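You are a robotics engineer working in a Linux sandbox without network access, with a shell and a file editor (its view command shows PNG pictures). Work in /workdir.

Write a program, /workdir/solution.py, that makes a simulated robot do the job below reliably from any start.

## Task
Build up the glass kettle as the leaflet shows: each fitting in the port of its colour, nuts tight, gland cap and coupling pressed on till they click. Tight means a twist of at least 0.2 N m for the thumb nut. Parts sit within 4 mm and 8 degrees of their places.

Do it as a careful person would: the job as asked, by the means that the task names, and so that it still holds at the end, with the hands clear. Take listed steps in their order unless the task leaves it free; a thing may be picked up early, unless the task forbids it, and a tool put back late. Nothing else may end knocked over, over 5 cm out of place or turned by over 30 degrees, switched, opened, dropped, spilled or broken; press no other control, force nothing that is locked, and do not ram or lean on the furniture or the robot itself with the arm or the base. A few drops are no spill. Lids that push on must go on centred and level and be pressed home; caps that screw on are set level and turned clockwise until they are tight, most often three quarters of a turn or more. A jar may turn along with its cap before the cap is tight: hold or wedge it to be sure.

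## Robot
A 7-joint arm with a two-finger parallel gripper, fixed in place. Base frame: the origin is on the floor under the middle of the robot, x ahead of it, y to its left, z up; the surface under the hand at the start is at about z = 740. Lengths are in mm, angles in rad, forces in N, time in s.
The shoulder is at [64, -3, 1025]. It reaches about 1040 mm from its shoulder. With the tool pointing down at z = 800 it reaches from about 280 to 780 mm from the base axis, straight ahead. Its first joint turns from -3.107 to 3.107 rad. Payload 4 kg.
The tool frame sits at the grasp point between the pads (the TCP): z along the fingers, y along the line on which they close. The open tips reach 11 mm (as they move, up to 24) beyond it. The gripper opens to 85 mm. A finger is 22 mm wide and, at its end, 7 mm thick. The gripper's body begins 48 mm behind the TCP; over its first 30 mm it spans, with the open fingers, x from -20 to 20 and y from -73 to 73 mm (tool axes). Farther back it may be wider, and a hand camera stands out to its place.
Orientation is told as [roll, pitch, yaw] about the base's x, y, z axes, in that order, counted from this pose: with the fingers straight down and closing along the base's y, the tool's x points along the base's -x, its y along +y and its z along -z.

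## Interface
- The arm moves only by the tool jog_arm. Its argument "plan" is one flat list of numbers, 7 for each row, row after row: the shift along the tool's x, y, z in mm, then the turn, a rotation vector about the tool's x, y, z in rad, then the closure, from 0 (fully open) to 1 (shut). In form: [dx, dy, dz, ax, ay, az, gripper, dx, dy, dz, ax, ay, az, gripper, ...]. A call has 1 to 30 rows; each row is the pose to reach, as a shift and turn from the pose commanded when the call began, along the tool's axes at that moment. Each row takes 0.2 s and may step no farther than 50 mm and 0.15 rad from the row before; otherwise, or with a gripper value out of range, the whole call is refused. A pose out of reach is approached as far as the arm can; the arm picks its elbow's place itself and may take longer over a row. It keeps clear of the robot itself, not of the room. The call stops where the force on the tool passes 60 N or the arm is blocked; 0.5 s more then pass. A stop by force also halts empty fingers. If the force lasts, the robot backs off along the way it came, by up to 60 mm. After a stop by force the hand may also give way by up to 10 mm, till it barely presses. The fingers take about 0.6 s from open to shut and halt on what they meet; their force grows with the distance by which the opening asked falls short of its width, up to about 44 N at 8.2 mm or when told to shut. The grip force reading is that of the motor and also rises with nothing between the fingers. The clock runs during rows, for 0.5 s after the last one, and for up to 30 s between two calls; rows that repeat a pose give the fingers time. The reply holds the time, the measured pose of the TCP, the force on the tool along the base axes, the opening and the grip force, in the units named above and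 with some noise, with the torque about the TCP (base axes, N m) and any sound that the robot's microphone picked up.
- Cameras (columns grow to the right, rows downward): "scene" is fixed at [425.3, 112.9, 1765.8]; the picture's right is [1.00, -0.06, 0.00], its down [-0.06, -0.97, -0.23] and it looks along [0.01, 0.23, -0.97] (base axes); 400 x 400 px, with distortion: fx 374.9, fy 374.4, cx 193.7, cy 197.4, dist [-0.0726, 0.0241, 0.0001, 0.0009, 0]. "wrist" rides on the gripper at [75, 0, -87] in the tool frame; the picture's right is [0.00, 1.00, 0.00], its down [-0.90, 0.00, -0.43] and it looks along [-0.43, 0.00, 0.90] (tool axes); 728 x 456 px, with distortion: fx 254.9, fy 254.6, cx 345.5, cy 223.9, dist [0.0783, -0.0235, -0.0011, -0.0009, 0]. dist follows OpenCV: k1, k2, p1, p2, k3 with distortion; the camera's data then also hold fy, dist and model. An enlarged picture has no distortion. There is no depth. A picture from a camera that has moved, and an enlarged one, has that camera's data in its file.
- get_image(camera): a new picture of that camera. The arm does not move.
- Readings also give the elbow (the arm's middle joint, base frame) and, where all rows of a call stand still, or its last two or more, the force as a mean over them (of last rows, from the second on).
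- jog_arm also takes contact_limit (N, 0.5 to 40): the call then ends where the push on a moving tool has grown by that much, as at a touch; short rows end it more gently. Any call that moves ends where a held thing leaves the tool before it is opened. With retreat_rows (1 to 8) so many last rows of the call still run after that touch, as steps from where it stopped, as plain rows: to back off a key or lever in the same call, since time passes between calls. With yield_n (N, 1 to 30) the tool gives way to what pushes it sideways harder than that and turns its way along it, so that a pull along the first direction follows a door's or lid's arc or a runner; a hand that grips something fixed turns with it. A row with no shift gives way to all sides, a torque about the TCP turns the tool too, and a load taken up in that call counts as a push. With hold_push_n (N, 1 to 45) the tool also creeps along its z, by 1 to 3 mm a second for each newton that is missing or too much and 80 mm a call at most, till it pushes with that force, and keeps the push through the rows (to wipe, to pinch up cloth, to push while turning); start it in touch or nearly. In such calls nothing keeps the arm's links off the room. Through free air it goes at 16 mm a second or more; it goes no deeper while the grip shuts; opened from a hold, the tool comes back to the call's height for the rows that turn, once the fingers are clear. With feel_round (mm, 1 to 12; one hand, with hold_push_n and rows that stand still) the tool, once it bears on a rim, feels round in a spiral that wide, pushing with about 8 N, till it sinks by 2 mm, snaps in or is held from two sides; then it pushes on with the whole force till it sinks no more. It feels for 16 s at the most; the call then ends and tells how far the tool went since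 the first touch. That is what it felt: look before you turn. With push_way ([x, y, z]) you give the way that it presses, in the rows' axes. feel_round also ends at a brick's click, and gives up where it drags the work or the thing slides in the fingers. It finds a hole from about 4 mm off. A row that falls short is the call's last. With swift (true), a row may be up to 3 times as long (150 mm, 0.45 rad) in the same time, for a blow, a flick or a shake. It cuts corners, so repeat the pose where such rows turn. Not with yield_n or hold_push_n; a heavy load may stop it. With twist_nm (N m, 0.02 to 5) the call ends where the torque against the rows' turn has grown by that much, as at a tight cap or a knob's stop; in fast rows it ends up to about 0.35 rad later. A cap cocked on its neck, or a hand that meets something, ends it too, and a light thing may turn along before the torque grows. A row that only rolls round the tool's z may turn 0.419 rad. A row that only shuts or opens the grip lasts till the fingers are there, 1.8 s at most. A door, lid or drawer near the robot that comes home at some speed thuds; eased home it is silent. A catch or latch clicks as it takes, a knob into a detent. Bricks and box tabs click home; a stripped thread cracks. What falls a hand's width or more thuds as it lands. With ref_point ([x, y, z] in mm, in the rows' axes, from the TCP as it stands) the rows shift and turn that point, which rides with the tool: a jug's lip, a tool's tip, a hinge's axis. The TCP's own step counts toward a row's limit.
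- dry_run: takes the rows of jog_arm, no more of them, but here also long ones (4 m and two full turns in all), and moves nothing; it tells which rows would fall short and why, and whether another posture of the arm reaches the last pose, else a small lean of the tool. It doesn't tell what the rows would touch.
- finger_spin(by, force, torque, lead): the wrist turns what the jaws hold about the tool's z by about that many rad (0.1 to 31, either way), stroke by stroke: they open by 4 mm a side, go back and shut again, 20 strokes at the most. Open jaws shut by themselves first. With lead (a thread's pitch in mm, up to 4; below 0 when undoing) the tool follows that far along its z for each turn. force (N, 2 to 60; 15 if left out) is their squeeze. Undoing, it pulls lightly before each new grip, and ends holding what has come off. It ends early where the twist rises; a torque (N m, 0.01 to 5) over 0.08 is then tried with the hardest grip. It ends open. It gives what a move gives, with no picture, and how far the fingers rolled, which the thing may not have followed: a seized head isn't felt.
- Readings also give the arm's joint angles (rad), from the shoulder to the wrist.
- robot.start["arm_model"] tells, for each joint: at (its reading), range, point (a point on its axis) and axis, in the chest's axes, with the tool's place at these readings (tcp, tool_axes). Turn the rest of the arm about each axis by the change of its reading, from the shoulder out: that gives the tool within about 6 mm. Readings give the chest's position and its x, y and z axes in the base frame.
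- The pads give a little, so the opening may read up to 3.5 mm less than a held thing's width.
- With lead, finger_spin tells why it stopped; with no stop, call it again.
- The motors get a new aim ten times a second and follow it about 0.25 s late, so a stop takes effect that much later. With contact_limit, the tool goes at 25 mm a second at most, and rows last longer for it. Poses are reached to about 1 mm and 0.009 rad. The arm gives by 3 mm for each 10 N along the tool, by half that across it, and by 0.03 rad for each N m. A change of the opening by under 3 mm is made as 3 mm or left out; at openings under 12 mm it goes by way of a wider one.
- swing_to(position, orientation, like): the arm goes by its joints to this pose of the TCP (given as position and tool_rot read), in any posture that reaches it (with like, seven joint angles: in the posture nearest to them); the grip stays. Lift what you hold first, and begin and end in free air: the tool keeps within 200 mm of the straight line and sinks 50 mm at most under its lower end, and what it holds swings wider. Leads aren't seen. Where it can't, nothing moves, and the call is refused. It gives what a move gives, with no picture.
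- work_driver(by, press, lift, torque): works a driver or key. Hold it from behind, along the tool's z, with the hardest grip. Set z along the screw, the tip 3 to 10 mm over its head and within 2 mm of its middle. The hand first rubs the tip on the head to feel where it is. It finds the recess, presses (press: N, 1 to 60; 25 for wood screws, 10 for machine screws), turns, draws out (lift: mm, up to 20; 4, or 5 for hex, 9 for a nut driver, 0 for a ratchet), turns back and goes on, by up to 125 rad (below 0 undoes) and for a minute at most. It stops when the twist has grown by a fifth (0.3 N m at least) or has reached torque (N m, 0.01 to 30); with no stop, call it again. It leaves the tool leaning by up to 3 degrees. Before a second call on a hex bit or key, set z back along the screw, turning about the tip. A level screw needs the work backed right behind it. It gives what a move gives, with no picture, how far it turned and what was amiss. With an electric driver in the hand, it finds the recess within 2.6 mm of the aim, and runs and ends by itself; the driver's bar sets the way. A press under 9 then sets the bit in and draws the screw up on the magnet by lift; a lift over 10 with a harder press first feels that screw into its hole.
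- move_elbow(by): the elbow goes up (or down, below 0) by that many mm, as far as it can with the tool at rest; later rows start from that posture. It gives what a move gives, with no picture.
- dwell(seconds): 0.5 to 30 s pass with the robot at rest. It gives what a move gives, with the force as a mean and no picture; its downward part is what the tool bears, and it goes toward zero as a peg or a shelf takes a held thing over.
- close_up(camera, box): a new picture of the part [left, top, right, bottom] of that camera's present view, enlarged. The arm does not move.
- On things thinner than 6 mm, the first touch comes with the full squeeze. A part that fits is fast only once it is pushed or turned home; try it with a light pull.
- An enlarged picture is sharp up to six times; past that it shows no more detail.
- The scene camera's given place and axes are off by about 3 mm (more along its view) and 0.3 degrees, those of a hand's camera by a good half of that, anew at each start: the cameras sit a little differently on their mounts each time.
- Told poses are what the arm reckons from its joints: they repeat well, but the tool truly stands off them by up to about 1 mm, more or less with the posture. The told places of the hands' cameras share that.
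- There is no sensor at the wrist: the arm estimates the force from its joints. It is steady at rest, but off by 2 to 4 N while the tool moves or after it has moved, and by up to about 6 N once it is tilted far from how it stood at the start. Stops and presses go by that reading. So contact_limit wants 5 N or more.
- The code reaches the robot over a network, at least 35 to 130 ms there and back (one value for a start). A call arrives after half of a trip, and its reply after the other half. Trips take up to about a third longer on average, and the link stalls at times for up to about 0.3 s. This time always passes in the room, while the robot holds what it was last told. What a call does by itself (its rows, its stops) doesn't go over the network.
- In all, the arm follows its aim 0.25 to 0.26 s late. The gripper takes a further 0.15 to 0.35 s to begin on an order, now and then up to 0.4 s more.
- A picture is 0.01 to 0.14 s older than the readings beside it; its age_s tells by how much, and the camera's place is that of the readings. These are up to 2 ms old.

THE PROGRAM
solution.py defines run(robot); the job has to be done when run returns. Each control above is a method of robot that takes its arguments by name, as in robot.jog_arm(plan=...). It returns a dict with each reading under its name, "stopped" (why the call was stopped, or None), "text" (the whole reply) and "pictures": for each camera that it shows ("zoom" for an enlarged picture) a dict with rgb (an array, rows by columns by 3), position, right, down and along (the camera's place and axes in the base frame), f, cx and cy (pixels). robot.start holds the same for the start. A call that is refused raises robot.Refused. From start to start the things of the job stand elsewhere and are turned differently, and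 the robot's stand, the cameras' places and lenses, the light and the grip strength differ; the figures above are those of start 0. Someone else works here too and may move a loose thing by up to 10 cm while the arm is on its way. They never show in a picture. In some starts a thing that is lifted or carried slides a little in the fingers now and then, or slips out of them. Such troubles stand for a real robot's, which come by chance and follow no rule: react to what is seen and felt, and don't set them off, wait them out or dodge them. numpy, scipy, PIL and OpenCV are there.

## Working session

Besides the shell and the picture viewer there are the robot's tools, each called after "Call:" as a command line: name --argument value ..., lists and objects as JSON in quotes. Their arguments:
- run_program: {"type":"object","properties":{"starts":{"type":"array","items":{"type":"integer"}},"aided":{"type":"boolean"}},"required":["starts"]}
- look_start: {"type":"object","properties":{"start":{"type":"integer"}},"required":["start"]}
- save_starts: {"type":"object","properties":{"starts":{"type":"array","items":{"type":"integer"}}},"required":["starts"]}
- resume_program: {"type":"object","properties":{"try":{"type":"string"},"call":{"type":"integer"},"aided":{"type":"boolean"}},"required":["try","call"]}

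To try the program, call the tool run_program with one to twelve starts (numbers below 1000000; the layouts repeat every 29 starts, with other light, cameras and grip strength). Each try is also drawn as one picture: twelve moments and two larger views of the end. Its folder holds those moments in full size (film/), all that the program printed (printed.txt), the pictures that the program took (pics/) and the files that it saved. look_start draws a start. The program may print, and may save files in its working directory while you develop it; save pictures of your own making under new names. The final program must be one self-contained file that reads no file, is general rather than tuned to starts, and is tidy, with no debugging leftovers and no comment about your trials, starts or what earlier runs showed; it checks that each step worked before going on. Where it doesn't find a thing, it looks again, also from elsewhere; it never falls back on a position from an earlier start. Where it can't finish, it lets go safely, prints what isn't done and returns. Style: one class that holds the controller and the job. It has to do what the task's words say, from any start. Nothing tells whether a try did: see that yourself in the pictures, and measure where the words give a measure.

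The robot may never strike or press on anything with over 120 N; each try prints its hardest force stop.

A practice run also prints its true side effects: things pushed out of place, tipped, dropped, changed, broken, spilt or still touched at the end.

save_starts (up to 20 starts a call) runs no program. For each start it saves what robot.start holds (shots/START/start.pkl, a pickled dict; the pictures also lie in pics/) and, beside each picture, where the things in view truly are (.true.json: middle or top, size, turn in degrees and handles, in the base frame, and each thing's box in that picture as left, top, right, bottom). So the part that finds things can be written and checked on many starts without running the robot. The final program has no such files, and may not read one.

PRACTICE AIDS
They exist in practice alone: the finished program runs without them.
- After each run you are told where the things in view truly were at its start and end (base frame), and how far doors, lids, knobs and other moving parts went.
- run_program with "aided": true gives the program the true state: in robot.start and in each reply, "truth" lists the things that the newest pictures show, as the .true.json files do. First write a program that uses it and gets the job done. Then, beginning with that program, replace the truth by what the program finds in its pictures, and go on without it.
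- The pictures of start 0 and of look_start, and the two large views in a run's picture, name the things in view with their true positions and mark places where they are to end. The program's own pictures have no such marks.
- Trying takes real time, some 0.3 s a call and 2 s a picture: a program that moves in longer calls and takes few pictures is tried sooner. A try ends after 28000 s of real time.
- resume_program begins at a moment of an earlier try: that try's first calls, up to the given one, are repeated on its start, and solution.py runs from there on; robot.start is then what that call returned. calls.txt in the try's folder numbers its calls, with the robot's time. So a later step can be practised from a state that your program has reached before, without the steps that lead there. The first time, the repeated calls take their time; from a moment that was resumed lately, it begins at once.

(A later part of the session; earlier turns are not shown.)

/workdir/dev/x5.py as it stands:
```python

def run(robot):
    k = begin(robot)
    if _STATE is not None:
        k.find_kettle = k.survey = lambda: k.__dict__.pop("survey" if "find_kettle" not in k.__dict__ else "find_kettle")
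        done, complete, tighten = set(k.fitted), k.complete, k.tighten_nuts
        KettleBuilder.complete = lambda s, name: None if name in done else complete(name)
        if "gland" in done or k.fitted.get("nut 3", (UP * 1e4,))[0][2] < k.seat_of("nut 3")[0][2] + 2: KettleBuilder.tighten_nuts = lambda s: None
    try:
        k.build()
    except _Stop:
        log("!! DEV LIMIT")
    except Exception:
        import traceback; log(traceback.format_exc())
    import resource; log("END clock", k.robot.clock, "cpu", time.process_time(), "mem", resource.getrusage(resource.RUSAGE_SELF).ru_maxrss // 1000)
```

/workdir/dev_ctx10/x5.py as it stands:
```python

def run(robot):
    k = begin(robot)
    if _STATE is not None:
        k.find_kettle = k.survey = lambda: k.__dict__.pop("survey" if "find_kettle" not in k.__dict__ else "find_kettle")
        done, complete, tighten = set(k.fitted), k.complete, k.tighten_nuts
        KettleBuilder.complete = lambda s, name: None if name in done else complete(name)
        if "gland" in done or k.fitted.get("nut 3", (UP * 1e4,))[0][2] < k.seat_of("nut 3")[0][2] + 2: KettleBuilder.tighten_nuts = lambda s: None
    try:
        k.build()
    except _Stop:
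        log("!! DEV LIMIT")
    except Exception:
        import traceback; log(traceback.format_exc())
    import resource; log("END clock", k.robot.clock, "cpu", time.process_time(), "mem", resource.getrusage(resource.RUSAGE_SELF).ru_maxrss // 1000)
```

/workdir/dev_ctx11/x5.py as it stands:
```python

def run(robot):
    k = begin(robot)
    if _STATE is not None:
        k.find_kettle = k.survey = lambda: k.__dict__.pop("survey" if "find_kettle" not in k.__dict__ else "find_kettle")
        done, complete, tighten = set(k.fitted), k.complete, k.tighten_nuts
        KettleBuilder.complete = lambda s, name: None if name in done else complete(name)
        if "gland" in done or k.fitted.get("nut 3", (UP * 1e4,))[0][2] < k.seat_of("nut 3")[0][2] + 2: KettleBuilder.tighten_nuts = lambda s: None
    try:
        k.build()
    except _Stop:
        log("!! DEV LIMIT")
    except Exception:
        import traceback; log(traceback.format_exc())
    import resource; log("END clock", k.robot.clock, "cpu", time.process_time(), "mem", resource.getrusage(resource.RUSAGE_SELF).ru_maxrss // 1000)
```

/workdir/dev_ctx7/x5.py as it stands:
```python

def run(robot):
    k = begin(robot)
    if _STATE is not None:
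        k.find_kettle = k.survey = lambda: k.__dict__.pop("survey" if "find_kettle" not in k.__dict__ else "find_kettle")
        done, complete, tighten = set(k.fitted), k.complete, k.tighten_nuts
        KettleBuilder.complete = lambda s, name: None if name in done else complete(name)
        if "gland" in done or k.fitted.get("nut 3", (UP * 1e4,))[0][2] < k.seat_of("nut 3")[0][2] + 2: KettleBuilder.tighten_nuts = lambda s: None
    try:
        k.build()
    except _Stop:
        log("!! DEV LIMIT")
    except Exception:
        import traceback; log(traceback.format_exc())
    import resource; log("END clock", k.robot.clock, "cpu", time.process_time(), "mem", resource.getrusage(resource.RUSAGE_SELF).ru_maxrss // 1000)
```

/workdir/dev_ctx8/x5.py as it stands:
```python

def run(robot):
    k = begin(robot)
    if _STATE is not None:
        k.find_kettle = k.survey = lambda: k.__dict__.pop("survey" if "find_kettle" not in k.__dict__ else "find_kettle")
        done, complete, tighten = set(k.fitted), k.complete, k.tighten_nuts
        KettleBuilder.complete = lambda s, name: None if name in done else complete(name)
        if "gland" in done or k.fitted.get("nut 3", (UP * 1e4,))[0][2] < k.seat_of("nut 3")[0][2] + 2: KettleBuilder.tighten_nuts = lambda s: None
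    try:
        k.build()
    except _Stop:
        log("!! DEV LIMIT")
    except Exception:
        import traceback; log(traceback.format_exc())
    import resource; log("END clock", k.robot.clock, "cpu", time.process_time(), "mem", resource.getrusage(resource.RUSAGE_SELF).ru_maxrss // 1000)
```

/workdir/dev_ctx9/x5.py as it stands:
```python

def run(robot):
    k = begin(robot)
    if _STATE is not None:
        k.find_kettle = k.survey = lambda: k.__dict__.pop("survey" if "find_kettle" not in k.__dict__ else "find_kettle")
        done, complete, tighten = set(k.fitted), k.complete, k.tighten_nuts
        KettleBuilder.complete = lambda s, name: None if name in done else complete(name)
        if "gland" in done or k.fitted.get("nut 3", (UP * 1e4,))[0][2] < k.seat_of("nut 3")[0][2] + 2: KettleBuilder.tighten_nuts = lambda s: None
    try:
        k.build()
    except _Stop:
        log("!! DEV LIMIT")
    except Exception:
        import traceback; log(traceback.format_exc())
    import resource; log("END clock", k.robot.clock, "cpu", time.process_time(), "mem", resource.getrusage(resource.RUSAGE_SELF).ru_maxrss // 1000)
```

```bash
cd /workdir; grep -v " pic " runs/038_start184/log.txt | cut -c1-160 | tail -32
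```

```text
MEASURE 224 ring d [-0.75 -2.21 -4.44] tilt 0.1 rel [ 2.21 -0.75 99.57] tiltabs 0.1 support 0.95 
MEASURE 224 ring d [-1.81 -2.58 -3.44] tilt 7.3 rel [  2.58  -1.81 104.56] tiltabs 7.3 support 0.55 
MEASURE 224 ring d [-1.77 -2.58 -7.29] tilt 7.2 rel [  2.57  -1.77 104.71] tiltabs 7.2 support 0.55 
CHECK ring -0.44
Traceback (most recent call last):
  File "solution.py", line 2234, in run
    k.complete("plate")
    ~~~~~~~~~~^^^^^^^^^
  File "solution.py", line 2162, in g
    t = time.process_time(); held = self.held and dict(self.held); r = f(self, *a, **kw); after(self, r, held, time.process_time() - t, *a, **kw); return r
                                                                       ~^^^^^^^^^^^^^^^^
  File "solution.py", line 2061, in complete
    if self.fit_part(name):
       ~~~~~~~~~~~~~^^^^^^
  File "solution.py", line 1978, in fit_part
    self.refit("ring")
    ~~~~~~~~~~^^^^^^^^
  File "solution.py", line 2074, in refit
    self.complete(name)
    ~~~~~~~~~~~~~^^^^^^
  File "solution.py", line 2162, in g
    t = time.process_time(); held = self.held and dict(self.held); r = f(self, *a, **kw); after(self, r, held, time.process_time() - t, *a, **kw); return r
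                                                                                          ~~~~~^^^^^^^^^^^^^^^^^^^^^^^^^^^^^^^^^^^^^^^^^^^^^^^^^^
  File "solution.py", line 2203, in <lambda>
    _wrap("complete", lambda k, r, h, t, name: save(k, name))
                                               ~~~~^^^^^^^^^
  File "solution.py", line 2144, in save
    d["scenery"] = np.float32(d["scenery"]); pickle.dump((k.robot.n, d), open("state_%03d_%s.pkl" % (k.robot.n, tag.replace(" ", "")), "wb"))
                                             ~~~~~~~~~~~^^^^^^^^^^^^^^^^^^^^^^^^^^^^^^^^^^^^^^^^^^^^^^^^^^^^^^^^^^^^^^^^^^^^^^^^^^^^^^^^^^^^^
AttributeError: Can't get local object 'run.<locals>.fake'

END
```

```bash
cd /workdir && grep -v " pic \|MEASURE" runs/038_start184/log.txt | cut -c1-150 | head -36; python3 build.py dev/x5.py && python3 -c "import ast;ast.parse(open('solution.py').read())" && echo built
```

```text
  #191 t265 r4 jog_a 5  p [514.3, -5.9, 1036.1] [0.002, 0.004, 2.97] f [0.2, -0.2, 0.8] tz 0.09 w 23.6 0.0 q3 0.0  
  #193 t267 r6 jog_a 5  p [502.8, -75.8, 995.6] [0.0, -0.005, 2.981] f [1.7, 1.6, -0.9] tz 0.14 w 23.6 0.1 q3 0.1  
CHECK ring -0.0
PLAN ring cost 3.13 on [41.38 33.11 28.57] lean 45 pickz -0.71 open 38 rel 38 short 0 cpu 2.3 
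PLAN pocket cost 1.51 on [ 1.7  14.05 76.  ] lean 90 pickz -1.00 open 46 rel 46 short 0 cpu 1.0 
  #195 t273 r15 jog_a 2  p [502.9, -75.6, 1043.6] [0.0, -0.005, 2.981] f [1.1, 2.2, -0.5] tz -0.01 w 38.4 0.1 q3 0.1  
  #196 t278 r19 swing 0  p [589.0, -160.4, 1044.2] [-0.003, -0.789, 0.873] f [0.2, 0.1, 0.5] tz 0.12 w 38.4 0.1 q3 0.0  
  #197 t279 r19 jog_a 3  p [588.0, -161.4, 972.5] [-0.004, -0.789, 0.874] f [1.2, 0.5, -1.2] tz 0.16 w 38.4 0.0 q3 0.0  
  #199 t281 r22 jog_a 8  p [535.8, -115.2, 934.2] [-0.007, -0.787, 0.875] f [2.5, 0.6, -0.9] tz 0.31 w 38.4 0.1 q3 -0.0  
JUDGE ring [198, 200] [503. -73. 846.] tilt 0 merit 0.99
JUDGE ring [200] [503. -72. 846.] tilt 0 merit 1.00
  #201 t283 r25 jog_a 1  p [535.7, -114.7, 909.6] [-0.008, -0.78, 0.871] f [-1.2, 0.9, -0.3] tz -0.08 w 38.4 0.1 q3 -0.0  
  #202 t285 r26 jog_a 7 {'contact_limit': 7.0} p [536.1, -113.7, 876.4] [-0.008, -0.782, 0.871] f [0.4, -1.4, 0.4] tz 0.31 w 38.4 0.0 q3 -0.0  
  #203 t286 r27 jog_a 3 {'contact_limit': 7.0} p [535.8, -113.5, 869.2] [-0.007, -0.782, 0.88] f [-0.7, -1.4, -0.2] tz 0.23 w 38.4 0.1 q3 -0.1  
  #204 t287 r29 jog_a 1  p [535.6, -113.9, 869.7] [-0.01, -0.782, 0.882] f [0.8, -1.6, 0.7] tz 0.26 w 15.5 37.6 q3 -0.1  
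  #205 t289 r31 jog_a 5  p [535.6, -113.5, 909.8] [-0.009, -0.782, 0.882] f [2.8, -1.1, -1.2] tz 0.4 w 15.5 37.8 q3 -0.0  
  #206 t291 r34 jog_a 7  p [482.2, -76.1, 1011.4] [0.003, -0.787, 1.044] f [1.8, -0.9, 0.3] tz 0.3 w 15.5 37.6 q3 -0.0  
HELD 208 ring [0.42 0.28 0.21] [-0.38 -0.32  0.22] support 0.62 cpu 4.2  was 
  #209 t297 r48 jog_a 7  p [542.8, -109.9, 920.3] [-0.005, -0.784, 1.053] f [0.7, -0.5, -0.2] tz 0.21 w 15.5 37.4 q3 -0.0  
  #211 t299 r51 jog_a 1  p [542.1, -107.9, 905.8] [-0.007, -0.78, 1.045] f [0.8, 0.4, -0.5] tz 0.11 w 15.5 37.2 q3 -0.0  
  #212 t300 r52 jog_a 4 {'contact_limit': 7.0} p [542.8, -107.6, 895.7] [-0.007, -0.778, 1.054] f [0.6, 0.8, -1.0] tz 0.27 w 15.5 37.4 q3 -0.0  
  #213 t301 r54 jog_a 4 {'contact_limit': 7.0} p [542.8, -108.3, 888.3] [-0.021, -0.778, 1.066] f [2.2, -0.6, 0.2] tz 0.43 w 15.5 38.0 q3 -0.1  
  #214 t303 r56 jog_a 5 {'contact_limit': 7.0} p [542.7, -108.7, 876.6] [-0.009, -0.785, 1.058] f [2.2, -0.8, 0.1] tz 0.44 w 15.5 37.8 q3 -0.1  
  #215 t305 r60 jog_a 5 {'contact_limit': 7.0} p [542.1, -107.8, 869.6] [-0.01, -0.778, 1.049] f [1.4, 0.8, 2.2] tz 0.3 w 15.5 37.5 q3 -0.1 stopped in
  #216 t306 r62 jog_a 2 {'contact_limit': 7.0} p [542.3, -107.6, 869.5] [-0.012, -0.78, 1.056] f [1.0, 2.3, 7.2] tz 0.12 w 15.5 38.0 q3 -0.1  
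INSERT ring True [-0.17  0.63 -0.03]
  #217 t307 r64 jog_a 1  p [542.3, -107.5, 869.5] [-0.012, -0.779, 1.058] f [1.4, 0.7, 1.5] tz 0.26 w 37.5 0.2 q3 -0.1  
  #218 t309 r65 jog_a 4  p [529.8, -130.0, 891.2] [-0.014, -0.779, 1.058] f [2.3, 0.9, 0.0] tz 0.22 w 37.5 0.1 q3 -0.0  
  #219 t310 r66 jog_a 4  p [529.8, -130.5, 1031.5] [-0.014, -0.775, 1.058] f [0.2, 0.0, -1.0] tz 0.05 w 37.5 0.1 q3 0.0  
  #220 t314 r69 swing 0  p [513.7, -3.9, 1036.1] [0.004, 0.001, 2.978] f [0.7, 0.3, -0.4] tz -0.03 w 37.5 0.0 q3 -0.0  
  #221 t315 r69 jog_a 2  p [514.0, -4.2, 1036.1] [0.002, 0.001, 2.976] f [0.9, 0.1, -0.5] tz 0.01 w 37.5 0.1 q3 -0.0  
  #223 t317 r71 jog_a 5  p [501.7, -74.1, 994.7] [-0.007, 0.002, 2.978] f [0.9, -0.1, 0.2] tz 0.18 w 37.5 0.1 q3 -0.0  
CHECK ring -0.44
Traceback (most recent call last):
  File "solution.py", line 2234, in run
    k.complete("plate")
built
```

Call:
run_program --starts '[213,225,206,209,187,189,190,191]'

```text
start 213: the program ran to its end; ended at 869 s after 582 calls; force stops 0; side effects: none; picture: runs/039_start213/film.png
truly, at the start (base frame, mm): paddle stirrer middle [606.0, 67.0, 764.0], turned 116.0 degrees; seal ring middle [385.0, -250.0, 746.0], turned -172.0 degrees; head plate middle [326.0, 58.0, 762.0], turned 178.0 degrees; stirrer gland middle [462.0, 181.0, 817.0], turned -90.0 degrees; thermometer pocket middle [497.0, 79.0, 749.0], turned 177.0 degrees; stem thermometer middle [670.0, 167.0, 750.0], turned -114.0 degrees; dropping funnel middle [583.0, -233.0, 757.0], turned -98.0 degrees; funnel stopper middle [320.0, -331.0, 779.0], turned -90.0 degrees; coil condenser middle [324.0, -118.0, 803.0], turned -128.0 degrees; vacuum nozzle middle [440.0, -331.0, 788.0], turned -90.0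 degrees; gland cap middle [288.0, -149.0, 747.0], turned 143.0 degrees; stirrer coupling middle [265.0, -88.0, 751.0], turned -139.0 degrees; thumb nut middle [669.0, -127.0, 748.0], turned -59.0 degrees; thumb nut middle [602.0, -366.0, 748.0], turned 74.0 degrees; thumb nut middle [492.0, -367.0, 748.0], turned -107.0 degrees; glass kettle middle [503.0, -75.0, 810.0], turned -90.0 degrees
truly, at the end (base frame, mm): paddle stirrer middle [503.0, -75.0, 856.0], turned 37.0 degrees; seal ring middle [503.0, -74.0, 846.0], turned 129.0 degrees; head plate middle [514.0, -74.0, 874.0], turned -90.0 degrees; stirrer gland middle [462.0, 181.0, 817.0], turned -90.0 degrees; thermometer pocket middle [497.0, 79.0, 749.0], turned 177.0 degrees; stem thermometer middle [670.0, 167.0, 750.0], turned -114.0 degrees; dropping funnel middle [583.0, -233.0, 757.0], turned -98.0 degrees; funnel stopper middle [320.0, -331.0, 779.0], turned -90.0 degrees; coil condenser middle [324.0, -118.0, 803.0], turned -128.0 degrees; vacuum nozzle middle [440.0, -331.0, 788.0], turned -90.0 degrees; gland cap middle [288.0, -149.0, 747.0], turned 143.0 degrees; stirrer coupling middle [265.0, -88.0, 751.0], turned -139.0 degrees; thumb nut middle [575.0, -75.0, 878.0], turned 63.0 degrees; thumb nut middle [467.0, -12.0, 878.0], turned -74.0 degrees; thumb nut middle [492.0, -367.0, 748.0], turned -107.0 degrees; glass kettle middle [503.0, -75.0, 810.0], turned -90.0 degrees
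Trying again: the fingers can't get round the nut 3.
Trying again: the fingers can't get round the nut 3.
Trying again: the fingers can't get round the nut 3.
Trying again: the fingers can't get round the nut 3.
Trying again: the fingers can't get round the nut 3.
Trying again: the fingers can't get round the nut 3.
Trying again: the nut 3 isn't to be found.

start 225: the program ran to its end; ended at 1718 s after 987 calls; force stops 0; side effects: none; picture: runs/039_start225/film.png
truly, at the start (base frame, mm): paddle stirrer middle [689.0, 321.0, 755.0], turned 163.0 degrees; seal ring middle [475.0, 115.0, 746.0], turned -84.0 degrees; head plate middle [297.0, 318.0, 762.0], turned 140.0 degrees; stirrer gland middle [305.0, 490.0, 817.0], turned -45.0 degrees; thermometer pocket middle [217.0, 402.0, 790.0], turned -45.0 degrees; stem thermometer middle [421.0, 494.0, 750.0], turned 156.0 degrees; dropping funnel middle [594.0, 216.0, 757.0], turned 38.0 degrees; funnel stopper middle [566.0, 28.0, 779.0], turned -45.0 degrees; coil condenser middle [512.0, 73.0, 815.0], turned 60.0 degrees; vacuum nozzle middle [651.0, 112.0, 788.0], turned -45.0 degrees; gland cap middle [169.0, 361.0, 747.0], turned -72.0 degrees; stirrer coupling middle [488.0, 542.0, 751.0], turned 135.0 degrees; thumb nut middle [588.0, 485.0, 748.0], turned 35.0 degrees; thumb nut middle [405.0, 232.0, 748.0], turned -173.0 degrees; thumb nut middle [811.0, 275.0, 748.0], turned -71.0 degrees; yellow plug middle [633.0, -85.0, 747.0], turned -47.0 degrees
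truly, at the end (base frame, mm): seal ring middle [514.0, 337.0, 846.0], turned -132.0 degrees; head plate middle [522.0, 346.0, 874.0], turned -45.0 degrees; stirrer gland middle [514.0, 338.0, 897.0], turned -70.0 degrees; thermometer pocket middle [488.0, 312.0, 852.0], turned -15.0 degrees; stem thermometer middle [488.0, 311.0, 867.0], turned -169.0 degrees; dropping funnel middle [550.0, 329.0, 908.0], turned 3.0 degrees; funnel stopper middle [550.0, 329.0, 974.0], turned -136.0 degrees; coil condenser middle [501.0, 373.0, 919.0], turned -71.0 degrees; vacuum nozzle middle [505.0, 374.0, 992.0], turned 52.0 degrees; gland cap middle [514.0, 338.0, 919.0], turned 126.0 degrees; stirrer coupling middle [514.0, 338.0, 943.0], turned 144.0 degrees; thumb nut middle [565.0, 388.0, 871.0], turned 34.0 degrees; thumb nut middle [445.0, 356.0, 871.0], turned -76.0 degrees; thumb nut middle [533.0, 268.0, 871.0], turned 43.0 degrees; glass kettle middle [514.0, 338.0, 810.0], turned -45.0 degrees
Trying again: the plate slipped out of the fingers.
Trying again: the funnel slipped out of the fingers.
The kettle is built up.

start 206: the program ran to its end; ended at 1685 s after 950 calls; force stops 0; side effects: none; picture: runs/039_start206/film.png
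truly, at the start (base frame, mm): paddle stirrer middle [500.0, 443.0, 761.0], turned 2.0 degrees; seal ring middle [523.0, 76.0, 746.0], turned -38.0 degrees; head plate middle [352.0, 255.0, 762.0], turned 139.0 degrees; stirrer gland middle [340.0, 455.0, 817.0], turned -45.0 degrees; thermometer pocket middle [500.0, 172.0, 754.0], turned -157.0 degrees; stem thermometer middle [471.0, 547.0, 750.0], turned 84.0 degrees; dropping funnel middle [741.0, 307.0, 757.0], turned -178.0 degrees; funnel stopper middle [602.0, -8.0, 779.0], turned -45.0 degrees; coil condenser middle [764.0, 17.0, 803.0], turned 53.0 degrees; vacuum nozzle middle [687.0, 77.0, 788.0], turned -45.0 degrees; gland cap middle [670.0, 430.0, 747.0], turned -89.0 degrees; stirrer coupling middle [699.0, 383.0, 751.0], turned 76.0 degrees; thumb nut middle [633.0, 396.0, 748.0], turned 137.0 degrees; thumb nut middle [662.0, 247.0, 748.0], turned 107.0 degrees; thumb nut middle [449.0, 186.0, 748.0], turned -92.0 degrees; collar nut middle [207.0, 556.0, 753.0], turned -45.0 degrees
truly, at the end (base frame, mm): seal ring middle [551.0, 299.0, 846.0], turned -161.0 degrees; head plate middle [560.0, 308.0, 874.0], turned -44.0 degrees; stirrer gland middle [553.0, 300.0, 897.0], turned -14.0 degrees; thermometer pocket middle [527.0, 274.0, 852.0], turned 121.0 degrees; stem thermometer middle [526.0, 274.0, 867.0], turned 5.0 degrees; dropping funnel middle [588.0, 290.0, 908.0], turned -164.0 degrees; funnel stopper middle [588.0, 290.0, 974.0], turned 105.0 degrees; coil condenser middle [546.0, 335.0, 919.0], turned 75.0 degrees; vacuum nozzle middle [542.0, 337.0, 992.0], turned 116.0 degrees; gland cap middle [553.0, 300.0, 919.0], turned -76.0 degrees; stirrer coupling middle [552.0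, 300.0, 943.0], turned 94.0 degrees; thumb nut middle [572.0, 231.0, 871.0], turned 47.0 degrees; thumb nut middle [482.0, 317.0, 871.0], turned 132.0 degrees; thumb nut middle [602.0, 352.0, 871.0], turned 59.0 degrees; glass kettle middle [552.0, 300.0, 810.0], turned -44.0 degrees; leaflet middle [753.0, 541.0, 873.0], turned -44.0 degrees
Trying again: the thermometer isn't where it was.
The kettle is built up.

start 209: the program ran to its end; ended at 1810 s after 981 calls; force stops 0; side effects: none; picture: runs/039_start209/film.png
truly, at the start (base frame, mm): paddle stirrer middle [524.0, 496.0, 755.0], turned -138.0 degrees; seal ring middle [457.0, 104.0, 746.0], turned -98.0 degrees; head plate middle [292.0, 317.0, 762.0], turned 133.0 degrees; stirrer gland middle [305.0, 490.0, 817.0], turned -45.0 degrees; thermometer pocket middle [385.0, 522.0, 749.0], turned -25.0 degrees; stem thermometer middle [426.0, 621.0, 750.0], turned -3.0 degrees; dropping funnel middle [642.0, 237.0, 757.0], turned 130.0 degrees; funnel stopper middle [566.0, 28.0, 779.0], turned -45.0 degrees; coil condenser middle [439.0, 247.0, 754.0], turned -163.0 degrees; vacuum nozzle middle [651.0, 112.0, 788.0], turned -45.0 degrees; gland cap middle [409.0, 256.0, 747.0], turned 10.0 degrees; stirrer coupling middle [393.0, 402.0, 751.0], turned -45.0 degrees; thumb nut middle [782.0, 145.0, 748.0], turned 95.0 degrees; thumb nut middle [746.0, 255.0, 748.0], turned 9.0 degrees; thumb nut middle [717.0, 338.0, 748.0], turned -46.0 degrees; collar nut middle [172.0, 592.0, 753.0], turned -45.0 degrees
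truly, at the end (base frame, mm): head plate middle [521.0, 347.0, 874.0], turned -45.0 degrees; stirrer gland middle [514.0, 339.0, 897.0], turned -76.0 degrees; thermometer pocket middle [487.0, 314.0, 852.0], turned -162.0 degrees; stem thermometer middle [487.0, 314.0, 867.0], turned -157.0 degrees; dropping funnel middle [549.0, 329.0, 908.0], turned 165.0 degrees; funnel stopper middle [549.0, 330.0, 974.0], turned -178.0 degrees; coil condenser middle [508.0, 375.0, 919.0], turned 90.0 degrees; vacuum nozzle middle [504.0, 375.0, 992.0], turned -178.0 degrees; gland cap middle [514.0, 339.0, 919.0], turned 178.0 degrees; stirrer coupling middle [514.0, 339.0, 943.0], turned 46.0 degrees; thumb nut middle [445.0, 358.0, 871.0], turned 126.0 degrees; thumb nut middle [532.0, 269.0, 871.0], turned 137.0 degrees; thumb nut middle [565.0, 389.0, 871.0], turned -76.0 degrees; glass kettle middle [514.0, 339.0, 810.0], turned -45.0 degrees; leaflet middle [751.0, 531.0, 873.0], turned -45.0 degrees
Trying again: the stirrer slipped out of the fingers.
Trying again: the fingers missed the nut 1.
The kettle is built up.

start 187: the program ran to its end; ended at 1653 s after 917 calls; force stops 0; side effects: none; picture: runs/039_start187/film.png
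truly, at the start (base frame, mm): paddle stirrer middle [475.0, 463.0, 763.0], turned 145.0 degrees; seal ring middle [503.0, 8.0, 746.0], turned 117.0 degrees; head plate middle [316.0, 252.0, 762.0], turned 135.0 degrees; stirrer gland middle [305.0, 419.0, 817.0], turned -45.0 degrees; thermometer pocket middle [181.0, 292.0, 749.0], turned 1.0 degrees; stem thermometer middle [435.0, 547.0, 750.0], turned 135.0 degrees; dropping funnel middle [674.0, 171.0, 757.0], turned -1.0 degrees; funnel stopper middle [566.0, -43.0, 779.0], turned -45.0 degrees; coil condenser middle [654.0, -51.0, 803.0], turned 38.0 degrees; vacuum nozzle middle [651.0, 42.0, 788.0], turned -45.0 degrees; gland cap middle [590.0, 442.0, 747.0], turned -58.0 degrees; stirrer coupling middle [451.0, 142.0, 751.0], turned 22.0 degrees; thumb nut middle [366.0, 441.0, 748.0], turned 54.0 degrees; thumb nut middle [686.0, 295.0, 748.0], turned 78.0 degrees; thumb nut middle [346.0, 366.0, 748.0], turned 50.0 degrees; glass kettle middle [515.0, 267.0, 810.0], turned -45.0 degrees
truly, at the end (base frame, mm): head plate middle [523.0, 276.0, 874.0], turned -45.0 degrees; stirrer gland middle [516.0, 268.0, 897.0], turned 138.0 degrees; thermometer pocket middle [490.0, 242.0, 852.0], turned 177.0 degrees; stem thermometer middle [490.0, 242.0, 867.0], turned 160.0 degrees; dropping funnel middle [551.0, 259.0, 908.0], turned 74.0 degrees; funnel stopper middle [552.0, 259.0, 975.0], turned -23.0 degrees; coil condenser middle [505.0, 301.0, 919.0], turned -11.0 degrees; vacuum nozzle middle [506.0, 304.0, 992.0], turned 79.0 degrees; gland cap middle [516.0, 268.0, 919.0], turned -127.0 degrees; stirrer coupling middle [516.0, 268.0, 943.0], turned -58.0 degrees; thumb nut middle [445.0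, 286.0, 871.0], turned -110.0 degrees; thumb nut middle [566.0, 318.0, 871.0], turned 176.0 degrees; thumb nut middle [533.0, 198.0, 871.0], turned 126.0 degrees; glass kettle middle [515.0, 267.0, 810.0], turned -45.0 degrees
Trying again: the fingers missed the plate.
The kettle is built up.

start 189: the program ran to its end; ended at 1565 s after 914 calls; force stops 0; side effects: none; picture: runs/039_start189/film.png
truly, at the start (base frame, mm): paddle stirrer middle [451.0, 454.0, 755.0], turned -81.0 degrees; seal ring middle [515.0, 90.0, 746.0], turned -136.0 degrees; head plate middle [384.0, 229.0, 762.0], turned 136.0 degrees; stirrer gland middle [375.0, 419.0, 817.0], turned -45.0 degrees; thermometer pocket middle [456.0, 331.0, 749.0], turned 178.0 degrees; stem thermometer middle [412.0, 387.0, 750.0], turned 134.0 degrees; dropping funnel middle [646.0, -116.0, 757.0], turned -61.0 degrees; funnel stopper middle [637.0, -43.0, 779.0], turned -45.0 degrees; coil condenser middle [664.0, 57.0, 803.0], turned -116.0 degrees; vacuum nozzle middle [722.0, 42.0, 788.0], turned -45.0 degrees; gland cap middle [533.0, 553.0, 747.0], turned 14.0 degrees; stirrer coupling middle [675.0, 176.0, 751.0], turned 116.0 degrees; thumb nut middle [718.0, 159.0, 748.0], turned -134.0 degrees; thumb nut middle [873.0, 81.0, 748.0], turned 81.0 degrees; thumb nut middle [522.0, 391.0, 748.0], turned 12.0 degrees
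truly, at the end (base frame, mm): head plate middle [593.0, 275.0, 874.0], turned -45.0 degrees; stirrer gland middle [586.0, 268.0, 897.0], turned -10.0 degrees; thermometer pocket middle [559.0, 241.0, 852.0], turned 147.0 degrees; stem thermometer middle [559.0, 240.0, 867.0], turned -147.0 degrees; dropping funnel middle [622.0, 258.0, 908.0], turned 45.0 degrees; funnel stopper middle [622.0, 258.0, 974.0], turned -17.0 degrees; coil condenser middle [575.0, 300.0, 919.0], turned -23.0 degrees; vacuum nozzle middle [576.0, 303.0, 992.0], turned -95.0 degrees; gland cap middle [586.0, 268.0, 919.0], turned -91.0 degrees; stirrer coupling middle [586.0, 268.0, 943.0], turned 78.0 degrees; thumb nut middle [603.0, 197.0, 871.0], turned 133.0 degrees; thumb nut middle [636.0, 317.0, 871.0], turned 40.0 degrees; thumb nut middle [516.0, 286.0, 871.0], turned -103.0 degrees; glass kettle middle [585.0, 267.0, 810.0], turned -45.0 degrees; leaflet middle [839.0, 385.0, 873.0], turned -41.0 degrees
Trying again: the fingers missed the plate.
The kettle is built up.

start 190: the program ran to its end; ended at 1663 s after 869 calls; force stops 0; side effects: none; picture: runs/039_start190/film.png
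truly, at the start (base frame, mm): paddle stirrer middle [406.0, 542.0, 755.0], turned 73.0 degrees; seal ring middle [401.0, 128.0, 746.0], turned -37.0 degrees; head plate middle [245.0, 323.0, 762.0], turned 135.0 degrees; stirrer gland middle [234.0, 490.0, 817.0], turned -45.0 degrees; thermometer pocket middle [371.0, 582.0, 749.0], turned 59.0 degrees; stem thermometer middle [322.0, 451.0, 750.0], turned -30.0 degrees; dropping funnel middle [336.0, 205.0, 760.0], turned -45.0 degrees; funnel stopper middle [496.0, 28.0, 779.0], turned -45.0 degrees; coil condenser middle [636.0, 96.0, 803.0], turned 173.0 degrees; vacuum nozzle middle [581.0, 112.0, 788.0], turned -45.0 degrees; gland cap middle [366.0, 247.0, 747.0], turned -173.0 degrees; stirrer coupling middle [221.0, 202.0, 751.0], turned -82.0 degrees; thumb nut middle [608.0, 281.0, 748.0], turned 18.0 degrees; thumb nut middle [556.0, 219.0, 748.0], turned 143.0 degrees; thumb nut middle [552.0, 424.0, 748.0], turned -81.0 degrees; yellow plug middle [562.0, -85.0, 747.0], turned -47.0 degrees
truly, at the end (base frame, mm): head plate middle [451.0, 346.0, 874.0], turned -45.0 degrees; stirrer gland middle [444.0, 338.0, 897.0], turned 17.0 degrees; thermometer pocket middle [418.0, 312.0, 852.0], turned -167.0 degrees; stem thermometer middle [418.0, 312.0, 867.0], turned -137.0 degrees; dropping funnel middle [479.0, 328.0, 908.0], turned -150.0 degrees; funnel stopper middle [480.0, 329.0, 974.0], turned 41.0 degrees; coil condenser middle [432.0, 371.0, 919.0], turned -46.0 degrees; vacuum nozzle middle [434.0, 374.0, 992.0], turned 76.0 degrees; gland cap middle [444.0, 338.0, 919.0], turned -40.0 degrees; stirrer coupling middle [444.0, 338.0, 943.0], turned 62.0 degrees; thumb nut middle [462.0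, 268.0, 871.0], turned -40.0 degrees; thumb nut middle [374.0, 356.0, 871.0], turned 8.0 degrees; thumb nut middle [495.0, 389.0, 871.0], turned -179.0 degrees; glass kettle middle [444.0, 338.0, 810.0], turned -45.0 degrees
The kettle is built up.

start 191: the program ran to its end; ended at 1571 s after 895 calls; force stops 0; side effects: none; picture: runs/039_start191/film.png
truly, at the start (base frame, mm): paddle stirrer middle [253.0, 554.0, 755.0], turned -135.0 degrees; seal ring middle [378.0, 153.0, 746.0], turned 125.0 degrees; head plate middle [188.0, 315.0, 762.0], turned 109.0 degrees; stirrer gland middle [199.0, 525.0, 817.0], turned -45.0 degrees; thermometer pocket middle [259.0, 450.0, 749.0], turned -81.0 degrees; stem thermometer middle [409.0, 686.0, 750.0], turned -136.0 degrees; dropping funnel middle [687.0, 240.0, 757.0], turned -34.0 degrees; funnel stopper middle [460.0, 63.0, 779.0], turned -45.0 degrees; coil condenser middle [404.0, 155.0, 768.0], turned -51.0 degrees; vacuum nozzle middle [545.0, 148.0, 788.0], turned -45.0 degrees; gland cap middle [557.0, 328.0, 747.0], turned -31.0 degrees; stirrer coupling middle [480.0, 11.0, 751.0], turned 23.0 degrees; thumb nut middle [517.0, 296.0, 748.0], turned 120.0 degrees; thumb nut middle [596.0, 280.0, 748.0], turned -179.0 degrees; thumb nut middle [540.0, 470.0, 748.0], turned 148.0 degrees; glass kettle middle [409.0, 373.0, 810.0], turned -45.0 degrees
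truly, at the end (base frame, mm): head plate middle [415.0, 381.0, 874.0], turned -45.0 degrees; stirrer gland middle [408.0, 374.0, 897.0], turned 165.0 degrees; thermometer pocket middle [381.0, 347.0, 852.0], turned 65.0 degrees; stem thermometer middle [380.0, 347.0, 867.0], turned 123.0 degrees; dropping funnel middle [444.0, 364.0, 908.0], turned -151.0 degrees; funnel stopper middle [444.0, 364.0, 974.0], turned -143.0 degrees; coil condenser middle [399.0, 406.0, 919.0], turned 20.0 degrees; vacuum nozzle middle [398.0, 409.0, 992.0], turned 175.0 degrees; gland cap middle [408.0, 374.0, 919.0], turned -28.0 degrees; stirrer coupling middle [408.0, 373.0, 943.0], turned -140.0 degrees; thumb nut middle [427.0, 304.0, 871.0], turned 10.0 degrees; thumb nut middle [339.0, 392.0, 871.0], turned 179.0 degrees; thumb nut middle [459.0, 424.0, 871.0], turned -4.0 degrees; glass kettle middle [408.0, 373.0, 810.0], turned -45.0 degrees
The kettle is built up.
```

```bash
cd /workdir; cat dev/show.py | head -30; awk '/== state.*nut 2/{f=1} f' runs/039_start213/log.txt | grep -v " pic \|MEASURE" | sed 's/ r[0-9]* / /;s/{.contact_limit.: 7.0}/CL/;s/jog_a/j/;s/tz [-0-9.]* //;s/q3 [-0-9.]*//' | cut -c1-170 | grep -E "PLAN nut|CL|JUDGE|!!|IDENT" | cut -c1-170 | head -70
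```

```text
exec(open('/workdir/dev/dbg.py').read())
# show.py RUN NNN (plain view) | NNN_ (fit overlay on last view) | NNN+ (overlay on all its views); optional shape after _ or +
import re
run=glob.glob(f'/workdir/runs/{sys.argv[1]}')[0]; ims=[]
for a in sys.argv[2:]:
    n,k,sh=re.match(r'(\d+)([_+]?)(.*)',a).groups(); n=int(n)
    if not k: v=lv(f'{run}/v{n:03d}.pkl'); im=u8(v); cv2.putText(im,a,(4,18),0,.6,(255,255,0),1); ims.append(im); continue
    for f in sorted(glob.glob(f'{run}/fit{n:03d}_{sh}*.pkl')):
        shape,pose,ns=load(f)
        for m in ns[-1:] if k=='_' else ns:
            im=draw(lv(f'{run}/v{m:03d}.pkl'),[(shape,pose)]); cv2.putText(im,f'{m} {shape}',(4,18),0,.6,(255,255,0),1); ims.append(im)
zm(ims,cols=2 if len(ims)<5 else 3,scale=.9 if len(ims)<5 else .62)
PLAN nut 3 cost 3.14 on [-8.42 -5.31 32.3 ] lean 45 pickz -0.71 open 33 rel 47 short 0 cpu 4.5 
JUDGE nut 3 [284, 286] [ 492. -366.  748.] tilt 0 merit 0.99
JUDGE nut 3 [286] [ 492. -366.  748.] tilt 0 merit 0.99
  #288 t471 j 7 CL p [488.9, -376.9, 789.9] [0.0, -0.78, 1.201] f [-1.4, -0.8, 0.6] w 33.2 0.2  stopped in row 7: TOUCH 
  #289 t473 j 5 CL p [488.9, -376.7, 790.0] [0.0, -0.784, 1.206] f [-0.3, -1.2, 0.4] w 32.8 0.0  stopped in row 4: TOUCH 
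!! Trying again: the fingers can't get round the nut 3.
IDENT cpu 3 {'coupling': ([265, -88, 751], 0), 'stopper': ([320, -331, 779], 0), 'nozzle': ([440, -331, 789], 0), 'funnel': ([582, -233, 757], 87), 'pocket': ([497, 79, 7
PLAN nut 3 cost 3.07 on [-8.54 -5.1  30.3 ] lean 45 pickz -0.71 open 33 rel 47 short 0 cpu 4.3 
JUDGE nut 3 [321, 323] [ 493. -367.  748.] tilt 0 merit 0.84
JUDGE nut 3 [321, 323] [ 493. -367.  751.] tilt 178 merit 0.61
JUDGE nut 3 [323] [ 493. -367.  748.] tilt 0 merit 1.06
  #325 t520 j 7 CL p [489.5, -377.3, 789.6] [0.0, 0.784, -1.956] f [-1.5, -1.8, -0.2] w 34.0 0.2  stopped in row 7: TOUCH 
  #326 t521 j 5 CL p [489.2, -377.2, 789.8] [-0.002, 0.784, -1.965] f [-1.2, -1.9, -0.1] w 34.0 0.0  stopped in row 4: TOUCH 
!! Trying again: the fingers can't get round the nut 3.
IDENT cpu 3 {'coupling': ([265, -88, 751], 0), 'stopper': ([320, -331, 779], 0), 'nozzle': ([440, -331, 789], 0), 'funnel': ([582, -233, 757], 87), 'pocket': ([497, 79, 7
PLAN nut 3 cost 3.98 on [-5.87 -3.87 33.85] lean 30 pickz -0.87 open 33 rel 47 short 0 cpu 5.1 
JUDGE nut 3 [358, 360] [ 492. -366.  748.] tilt 0 merit 0.97
JUDGE nut 3 [358, 360] [ 492. -366.  753.] tilt 179 merit 0.51
JUDGE nut 3 [360] [ 492. -366.  748.] tilt 0 merit 0.96
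  #362 t567 j 7 CL p [490.2, -373.8, 794.1] [0.002, -0.524, 1.227] f [0.0, -1.7, 0.3] w 34.0 0.3  stopped in row 7: TOUCH 
  #363 t568 j 6 CL p [490.3, -373.4, 794.3] [0.002, -0.524, 1.227] f [0.3, -1.3, 0.6] w 34.0 0.3  stopped in row 4: TOUCH 
!! Trying again: the fingers can't get round the nut 3.
IDENT cpu 9 {'coupling': ([265, -88, 751], 0), 'stopper': ([320, -331, 779], 0), 'nozzle': ([440, -331, 789], 0), 'funnel': ([582, -233, 757], 87), 'pocket': ([497, 79, 7
PLAN nut 3 cost 4.31 on [-5.77 -4.03 33.85] lean 30 pickz -0.87 open 33 rel 47 short 0 cpu 4.8 
JUDGE nut 3 [395, 397] [ 492. -367.  748.] tilt 0 merit 0.95
JUDGE nut 3 [395, 397] [ 492. -367.  752.] tilt 178 merit 0.64
JUDGE nut 3 [397] [ 492. -367.  748.] tilt 0 merit 0.97
  #399 t623 j 7 CL p [489.2, -374.0, 793.8] [0.004, 0.522, -1.886] f [-1.5, 0.2, 2.2] w 33.2 0.8  stopped in row 6: TOUCH 
  #400 t624 j 6 CL p [489.3, -374.3, 793.5] [-0.005, 0.523, -1.89] f [-1.0, 0.2, 2.3] w 33.2 0.0  stopped in row 4: TOUCH 
!! Trying again: the fingers can't get round the nut 3.
IDENT cpu 15 {'coupling': ([265, -88, 751], 0), 'stopper': ([320, -331, 779], 0), 'nozzle': ([440, -331, 789], 0), 'funnel': ([582, -233, 757], 87), 'pocket': ([497, 79, 
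PLAN nut 3 cost 5.01 on [-5.91 -3.81 33.85] lean 30 pickz -0.87 open 33 rel 47 short 0 cpu 4.9 
JUDGE nut 3 [428, 430] [ 492. -366.  748.] tilt 0 merit 0.96
JUDGE nut 3 [428, 430] [ 492. -366.  753.] tilt 179 merit 0.51
JUDGE nut 3 [430] [ 492. -366.  748.] tilt 0 merit 0.93
  #432 t680 j 7 CL p [488.7, -374.0, 794.1] [0.0, -0.524, 1.213] f [-0.6, -0.8, 2.3] w 33.2 0.3  stopped in row 7: TOUCH 
  #433 t682 j 6 CL p [489.4, -373.6, 794.1] [0.0, -0.524, 1.215] f [-0.3, 0.3, 2.5] w 33.2 0.3  stopped in row 4: TOUCH 
!! Trying again: the fingers can't get round the nut 3.
IDENT cpu 16 {'coupling': ([265, -88, 751], 0), 'stopper': ([320, -331, 779], 0), 'nozzle': ([440, -331, 789], 0), 'funnel': ([582, -233, 757], 87), 'pocket': ([497, 79, 
PLAN nut 3 cost 5.25 on [-8.41 -5.31 30.3 ] lean 45 pickz -0.71 open 33 rel 47 short 0 cpu 4.7 
JUDGE nut 3 [463, 465] [ 492. -367.  748.] tilt 0 merit 0.80
JUDGE nut 3 [463, 465] [ 492. -367.  752.] tilt 177 merit 0.60
JUDGE nut 3 [465] [ 492. -367.  748.] tilt 0 merit 0.95
  #467 t739 j 7 CL p [487.5, -375.6, 790.9] [-0.002, 0.78, -1.937] f [0.7, 0.1, -0.7] w 33.2 0.2  stopped in row 6: TOUCH 
  #468 t741 j 6 CL p [488.3, -377.0, 789.4] [0.0, 0.778, -1.938] f [0.5, -1.0, 0.7] w 33.2 0.0  stopped in row 4: TOUCH 
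!! Trying again: the fingers can't get round the nut 3.
IDENT cpu 14 {'coupling': ([265, -88, 751], 0), 'stopper': ([320, -331, 779], 0), 'nozzle': ([440, -331, 789], 0), 'funnel': ([582, -233, 757], 87), 'pocket': ([497, 79, 
IDENT cpu 18 {'coupling': ([265, -88, 751], 0), 'stopper': ([320, -331, 779], 0), 'nozzle': ([440, -331, 789], 0), 'funnel': ([582, -233, 757], 87), 'pocket': ([497, 79, 
!! Trying again: the nut 3 isn't to be found.
!! DEV LIMIT
```

```bash
cd /workdir && python3 dev/show.py 039_start213 284 286 360 397 && cp pics/m.png pics/m213.png; cat dev/t37.py; for r in 036_start184 037_start184; do grep -h "PLAN nut 3" runs/$r/log.txt | tail -1; done
```

```text
# scenery against photo at a level, and the plan's hand: RUN state name level
exec(open('/workdir/dev/t25.py').read().split("if __name__=='__main__':\n    ims")[0])
run,tag,name,level=sys.argv[1],sys.argv[2],sys.argv[3].replace('_',' '),float(sys.argv[4])
k=state(f'{run}/state_*{tag}.pkl'); s=int(run.split('start')[1])
K,close,wide,base=tour(s); c=middle_of(shape_of(name),k.loose[name]); ims=[]
for v in views_of(c,close,K,2):
    g=grid_round(c,np.eye(3),100,100,.33); ph=np.ascontiguousarray(rectify(v,u8(v),g,level)[::-1,:,::-1])
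    def px(p): return int((p[0]-c[0]+100)*3),int((100-(p[1]-c[1]))*3)
    for p in k.scenery[np.argsort(k.scenery[:,2])]:
        if p[2]-TABLE_Z>level-25: cv2.circle(ph,px(p),2,tuple(int(x) for x in cv2.applyColorMap(np.uint8([[min(255,(p[2]-TABLE_Z)*2.5)]]),cv2.COLORMAP_JET)[0,0]),-1)
    for p in placed(k.loose[name],surface_of(shape_of(name))): cv2.circle(ph,px(p),1,(255,255,255),-1)
    ims.append(ph)
cv2.imwrite('/workdir/pics/m.png',np.hstack(ims))
for k.leeway in (0,3,6):
    print(k.leeway,show(k,name,k.plan_fitting(name)),show(k,name,k.plan_laying(name)))
PLAN nut 3 cost 2.40 on [ 0.01 -7.   28.57] lean 0 pickz -1.00 open 33 rel 47 short 0 cpu 3.8 leeway 3
PLAN nut 3 cost 2.40 on [ 0.01 -7.   28.57] lean 0 pickz -1.00 open 33 rel 47 short 0 cpu 3.9 leeway 3
```

View /workdir/pics/m213.png

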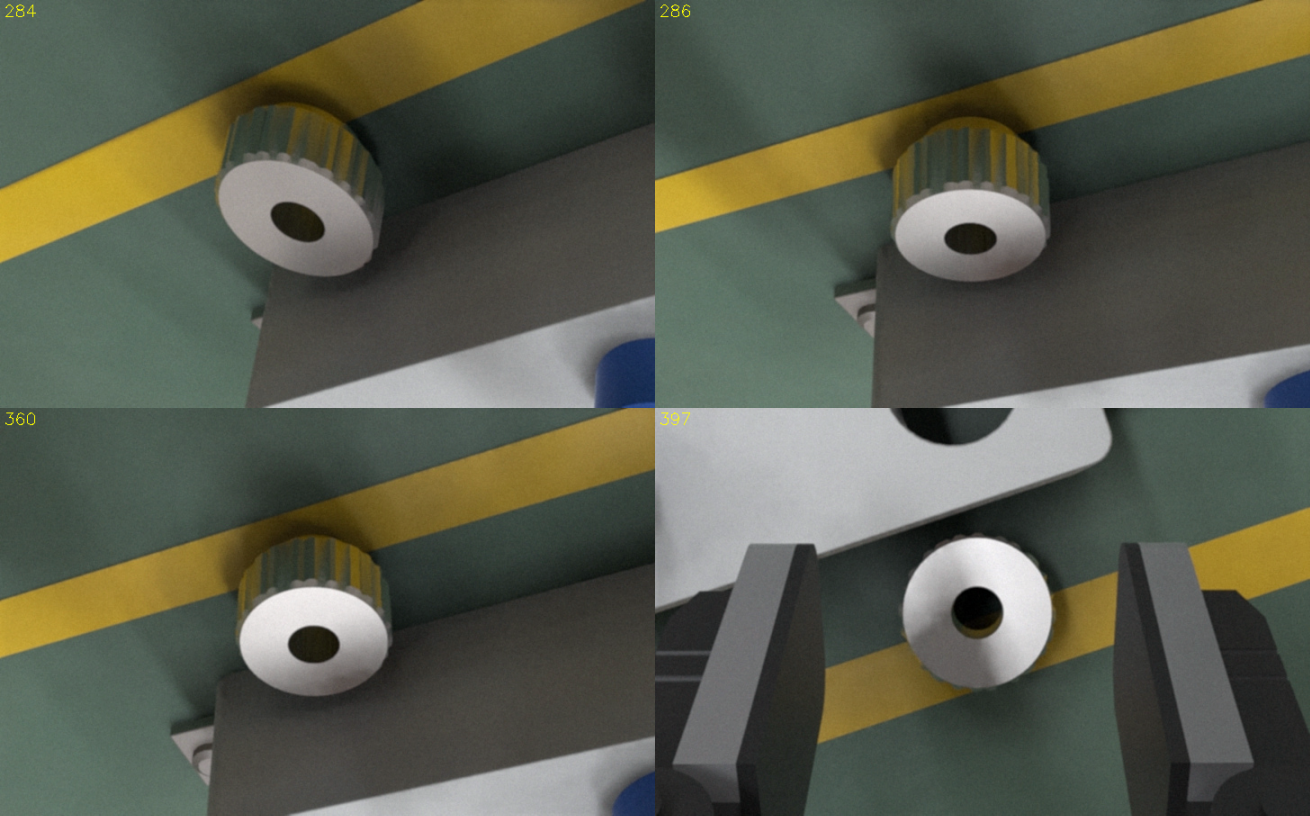

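```bash
cd /workdir && python3 dev/t37.py 039_start213 nut2 nut_3 40; cp pics/m.png pics/m1.png; python3 dev/t37.py 036_start184 nut2 nut_3 40; python3 -c "
import cv2,numpy as np
cv2.imwrite('pics/m2.png',np.vstack([cv2.imread('pics/m1.png'),cv2.imread('pics/m.png')]))"
```

```text
0 nut :3.1/l45/o8 nut :3.2/l45/o8
3 nut :2.3/l30 nut :2.4/l15
6 nut :1.6 nut :1.6
0 nut :NONE nut :NONE
3 nut :2.4/o8 nut :2.4/o8
6 nut :1.6 nut :1.5
```

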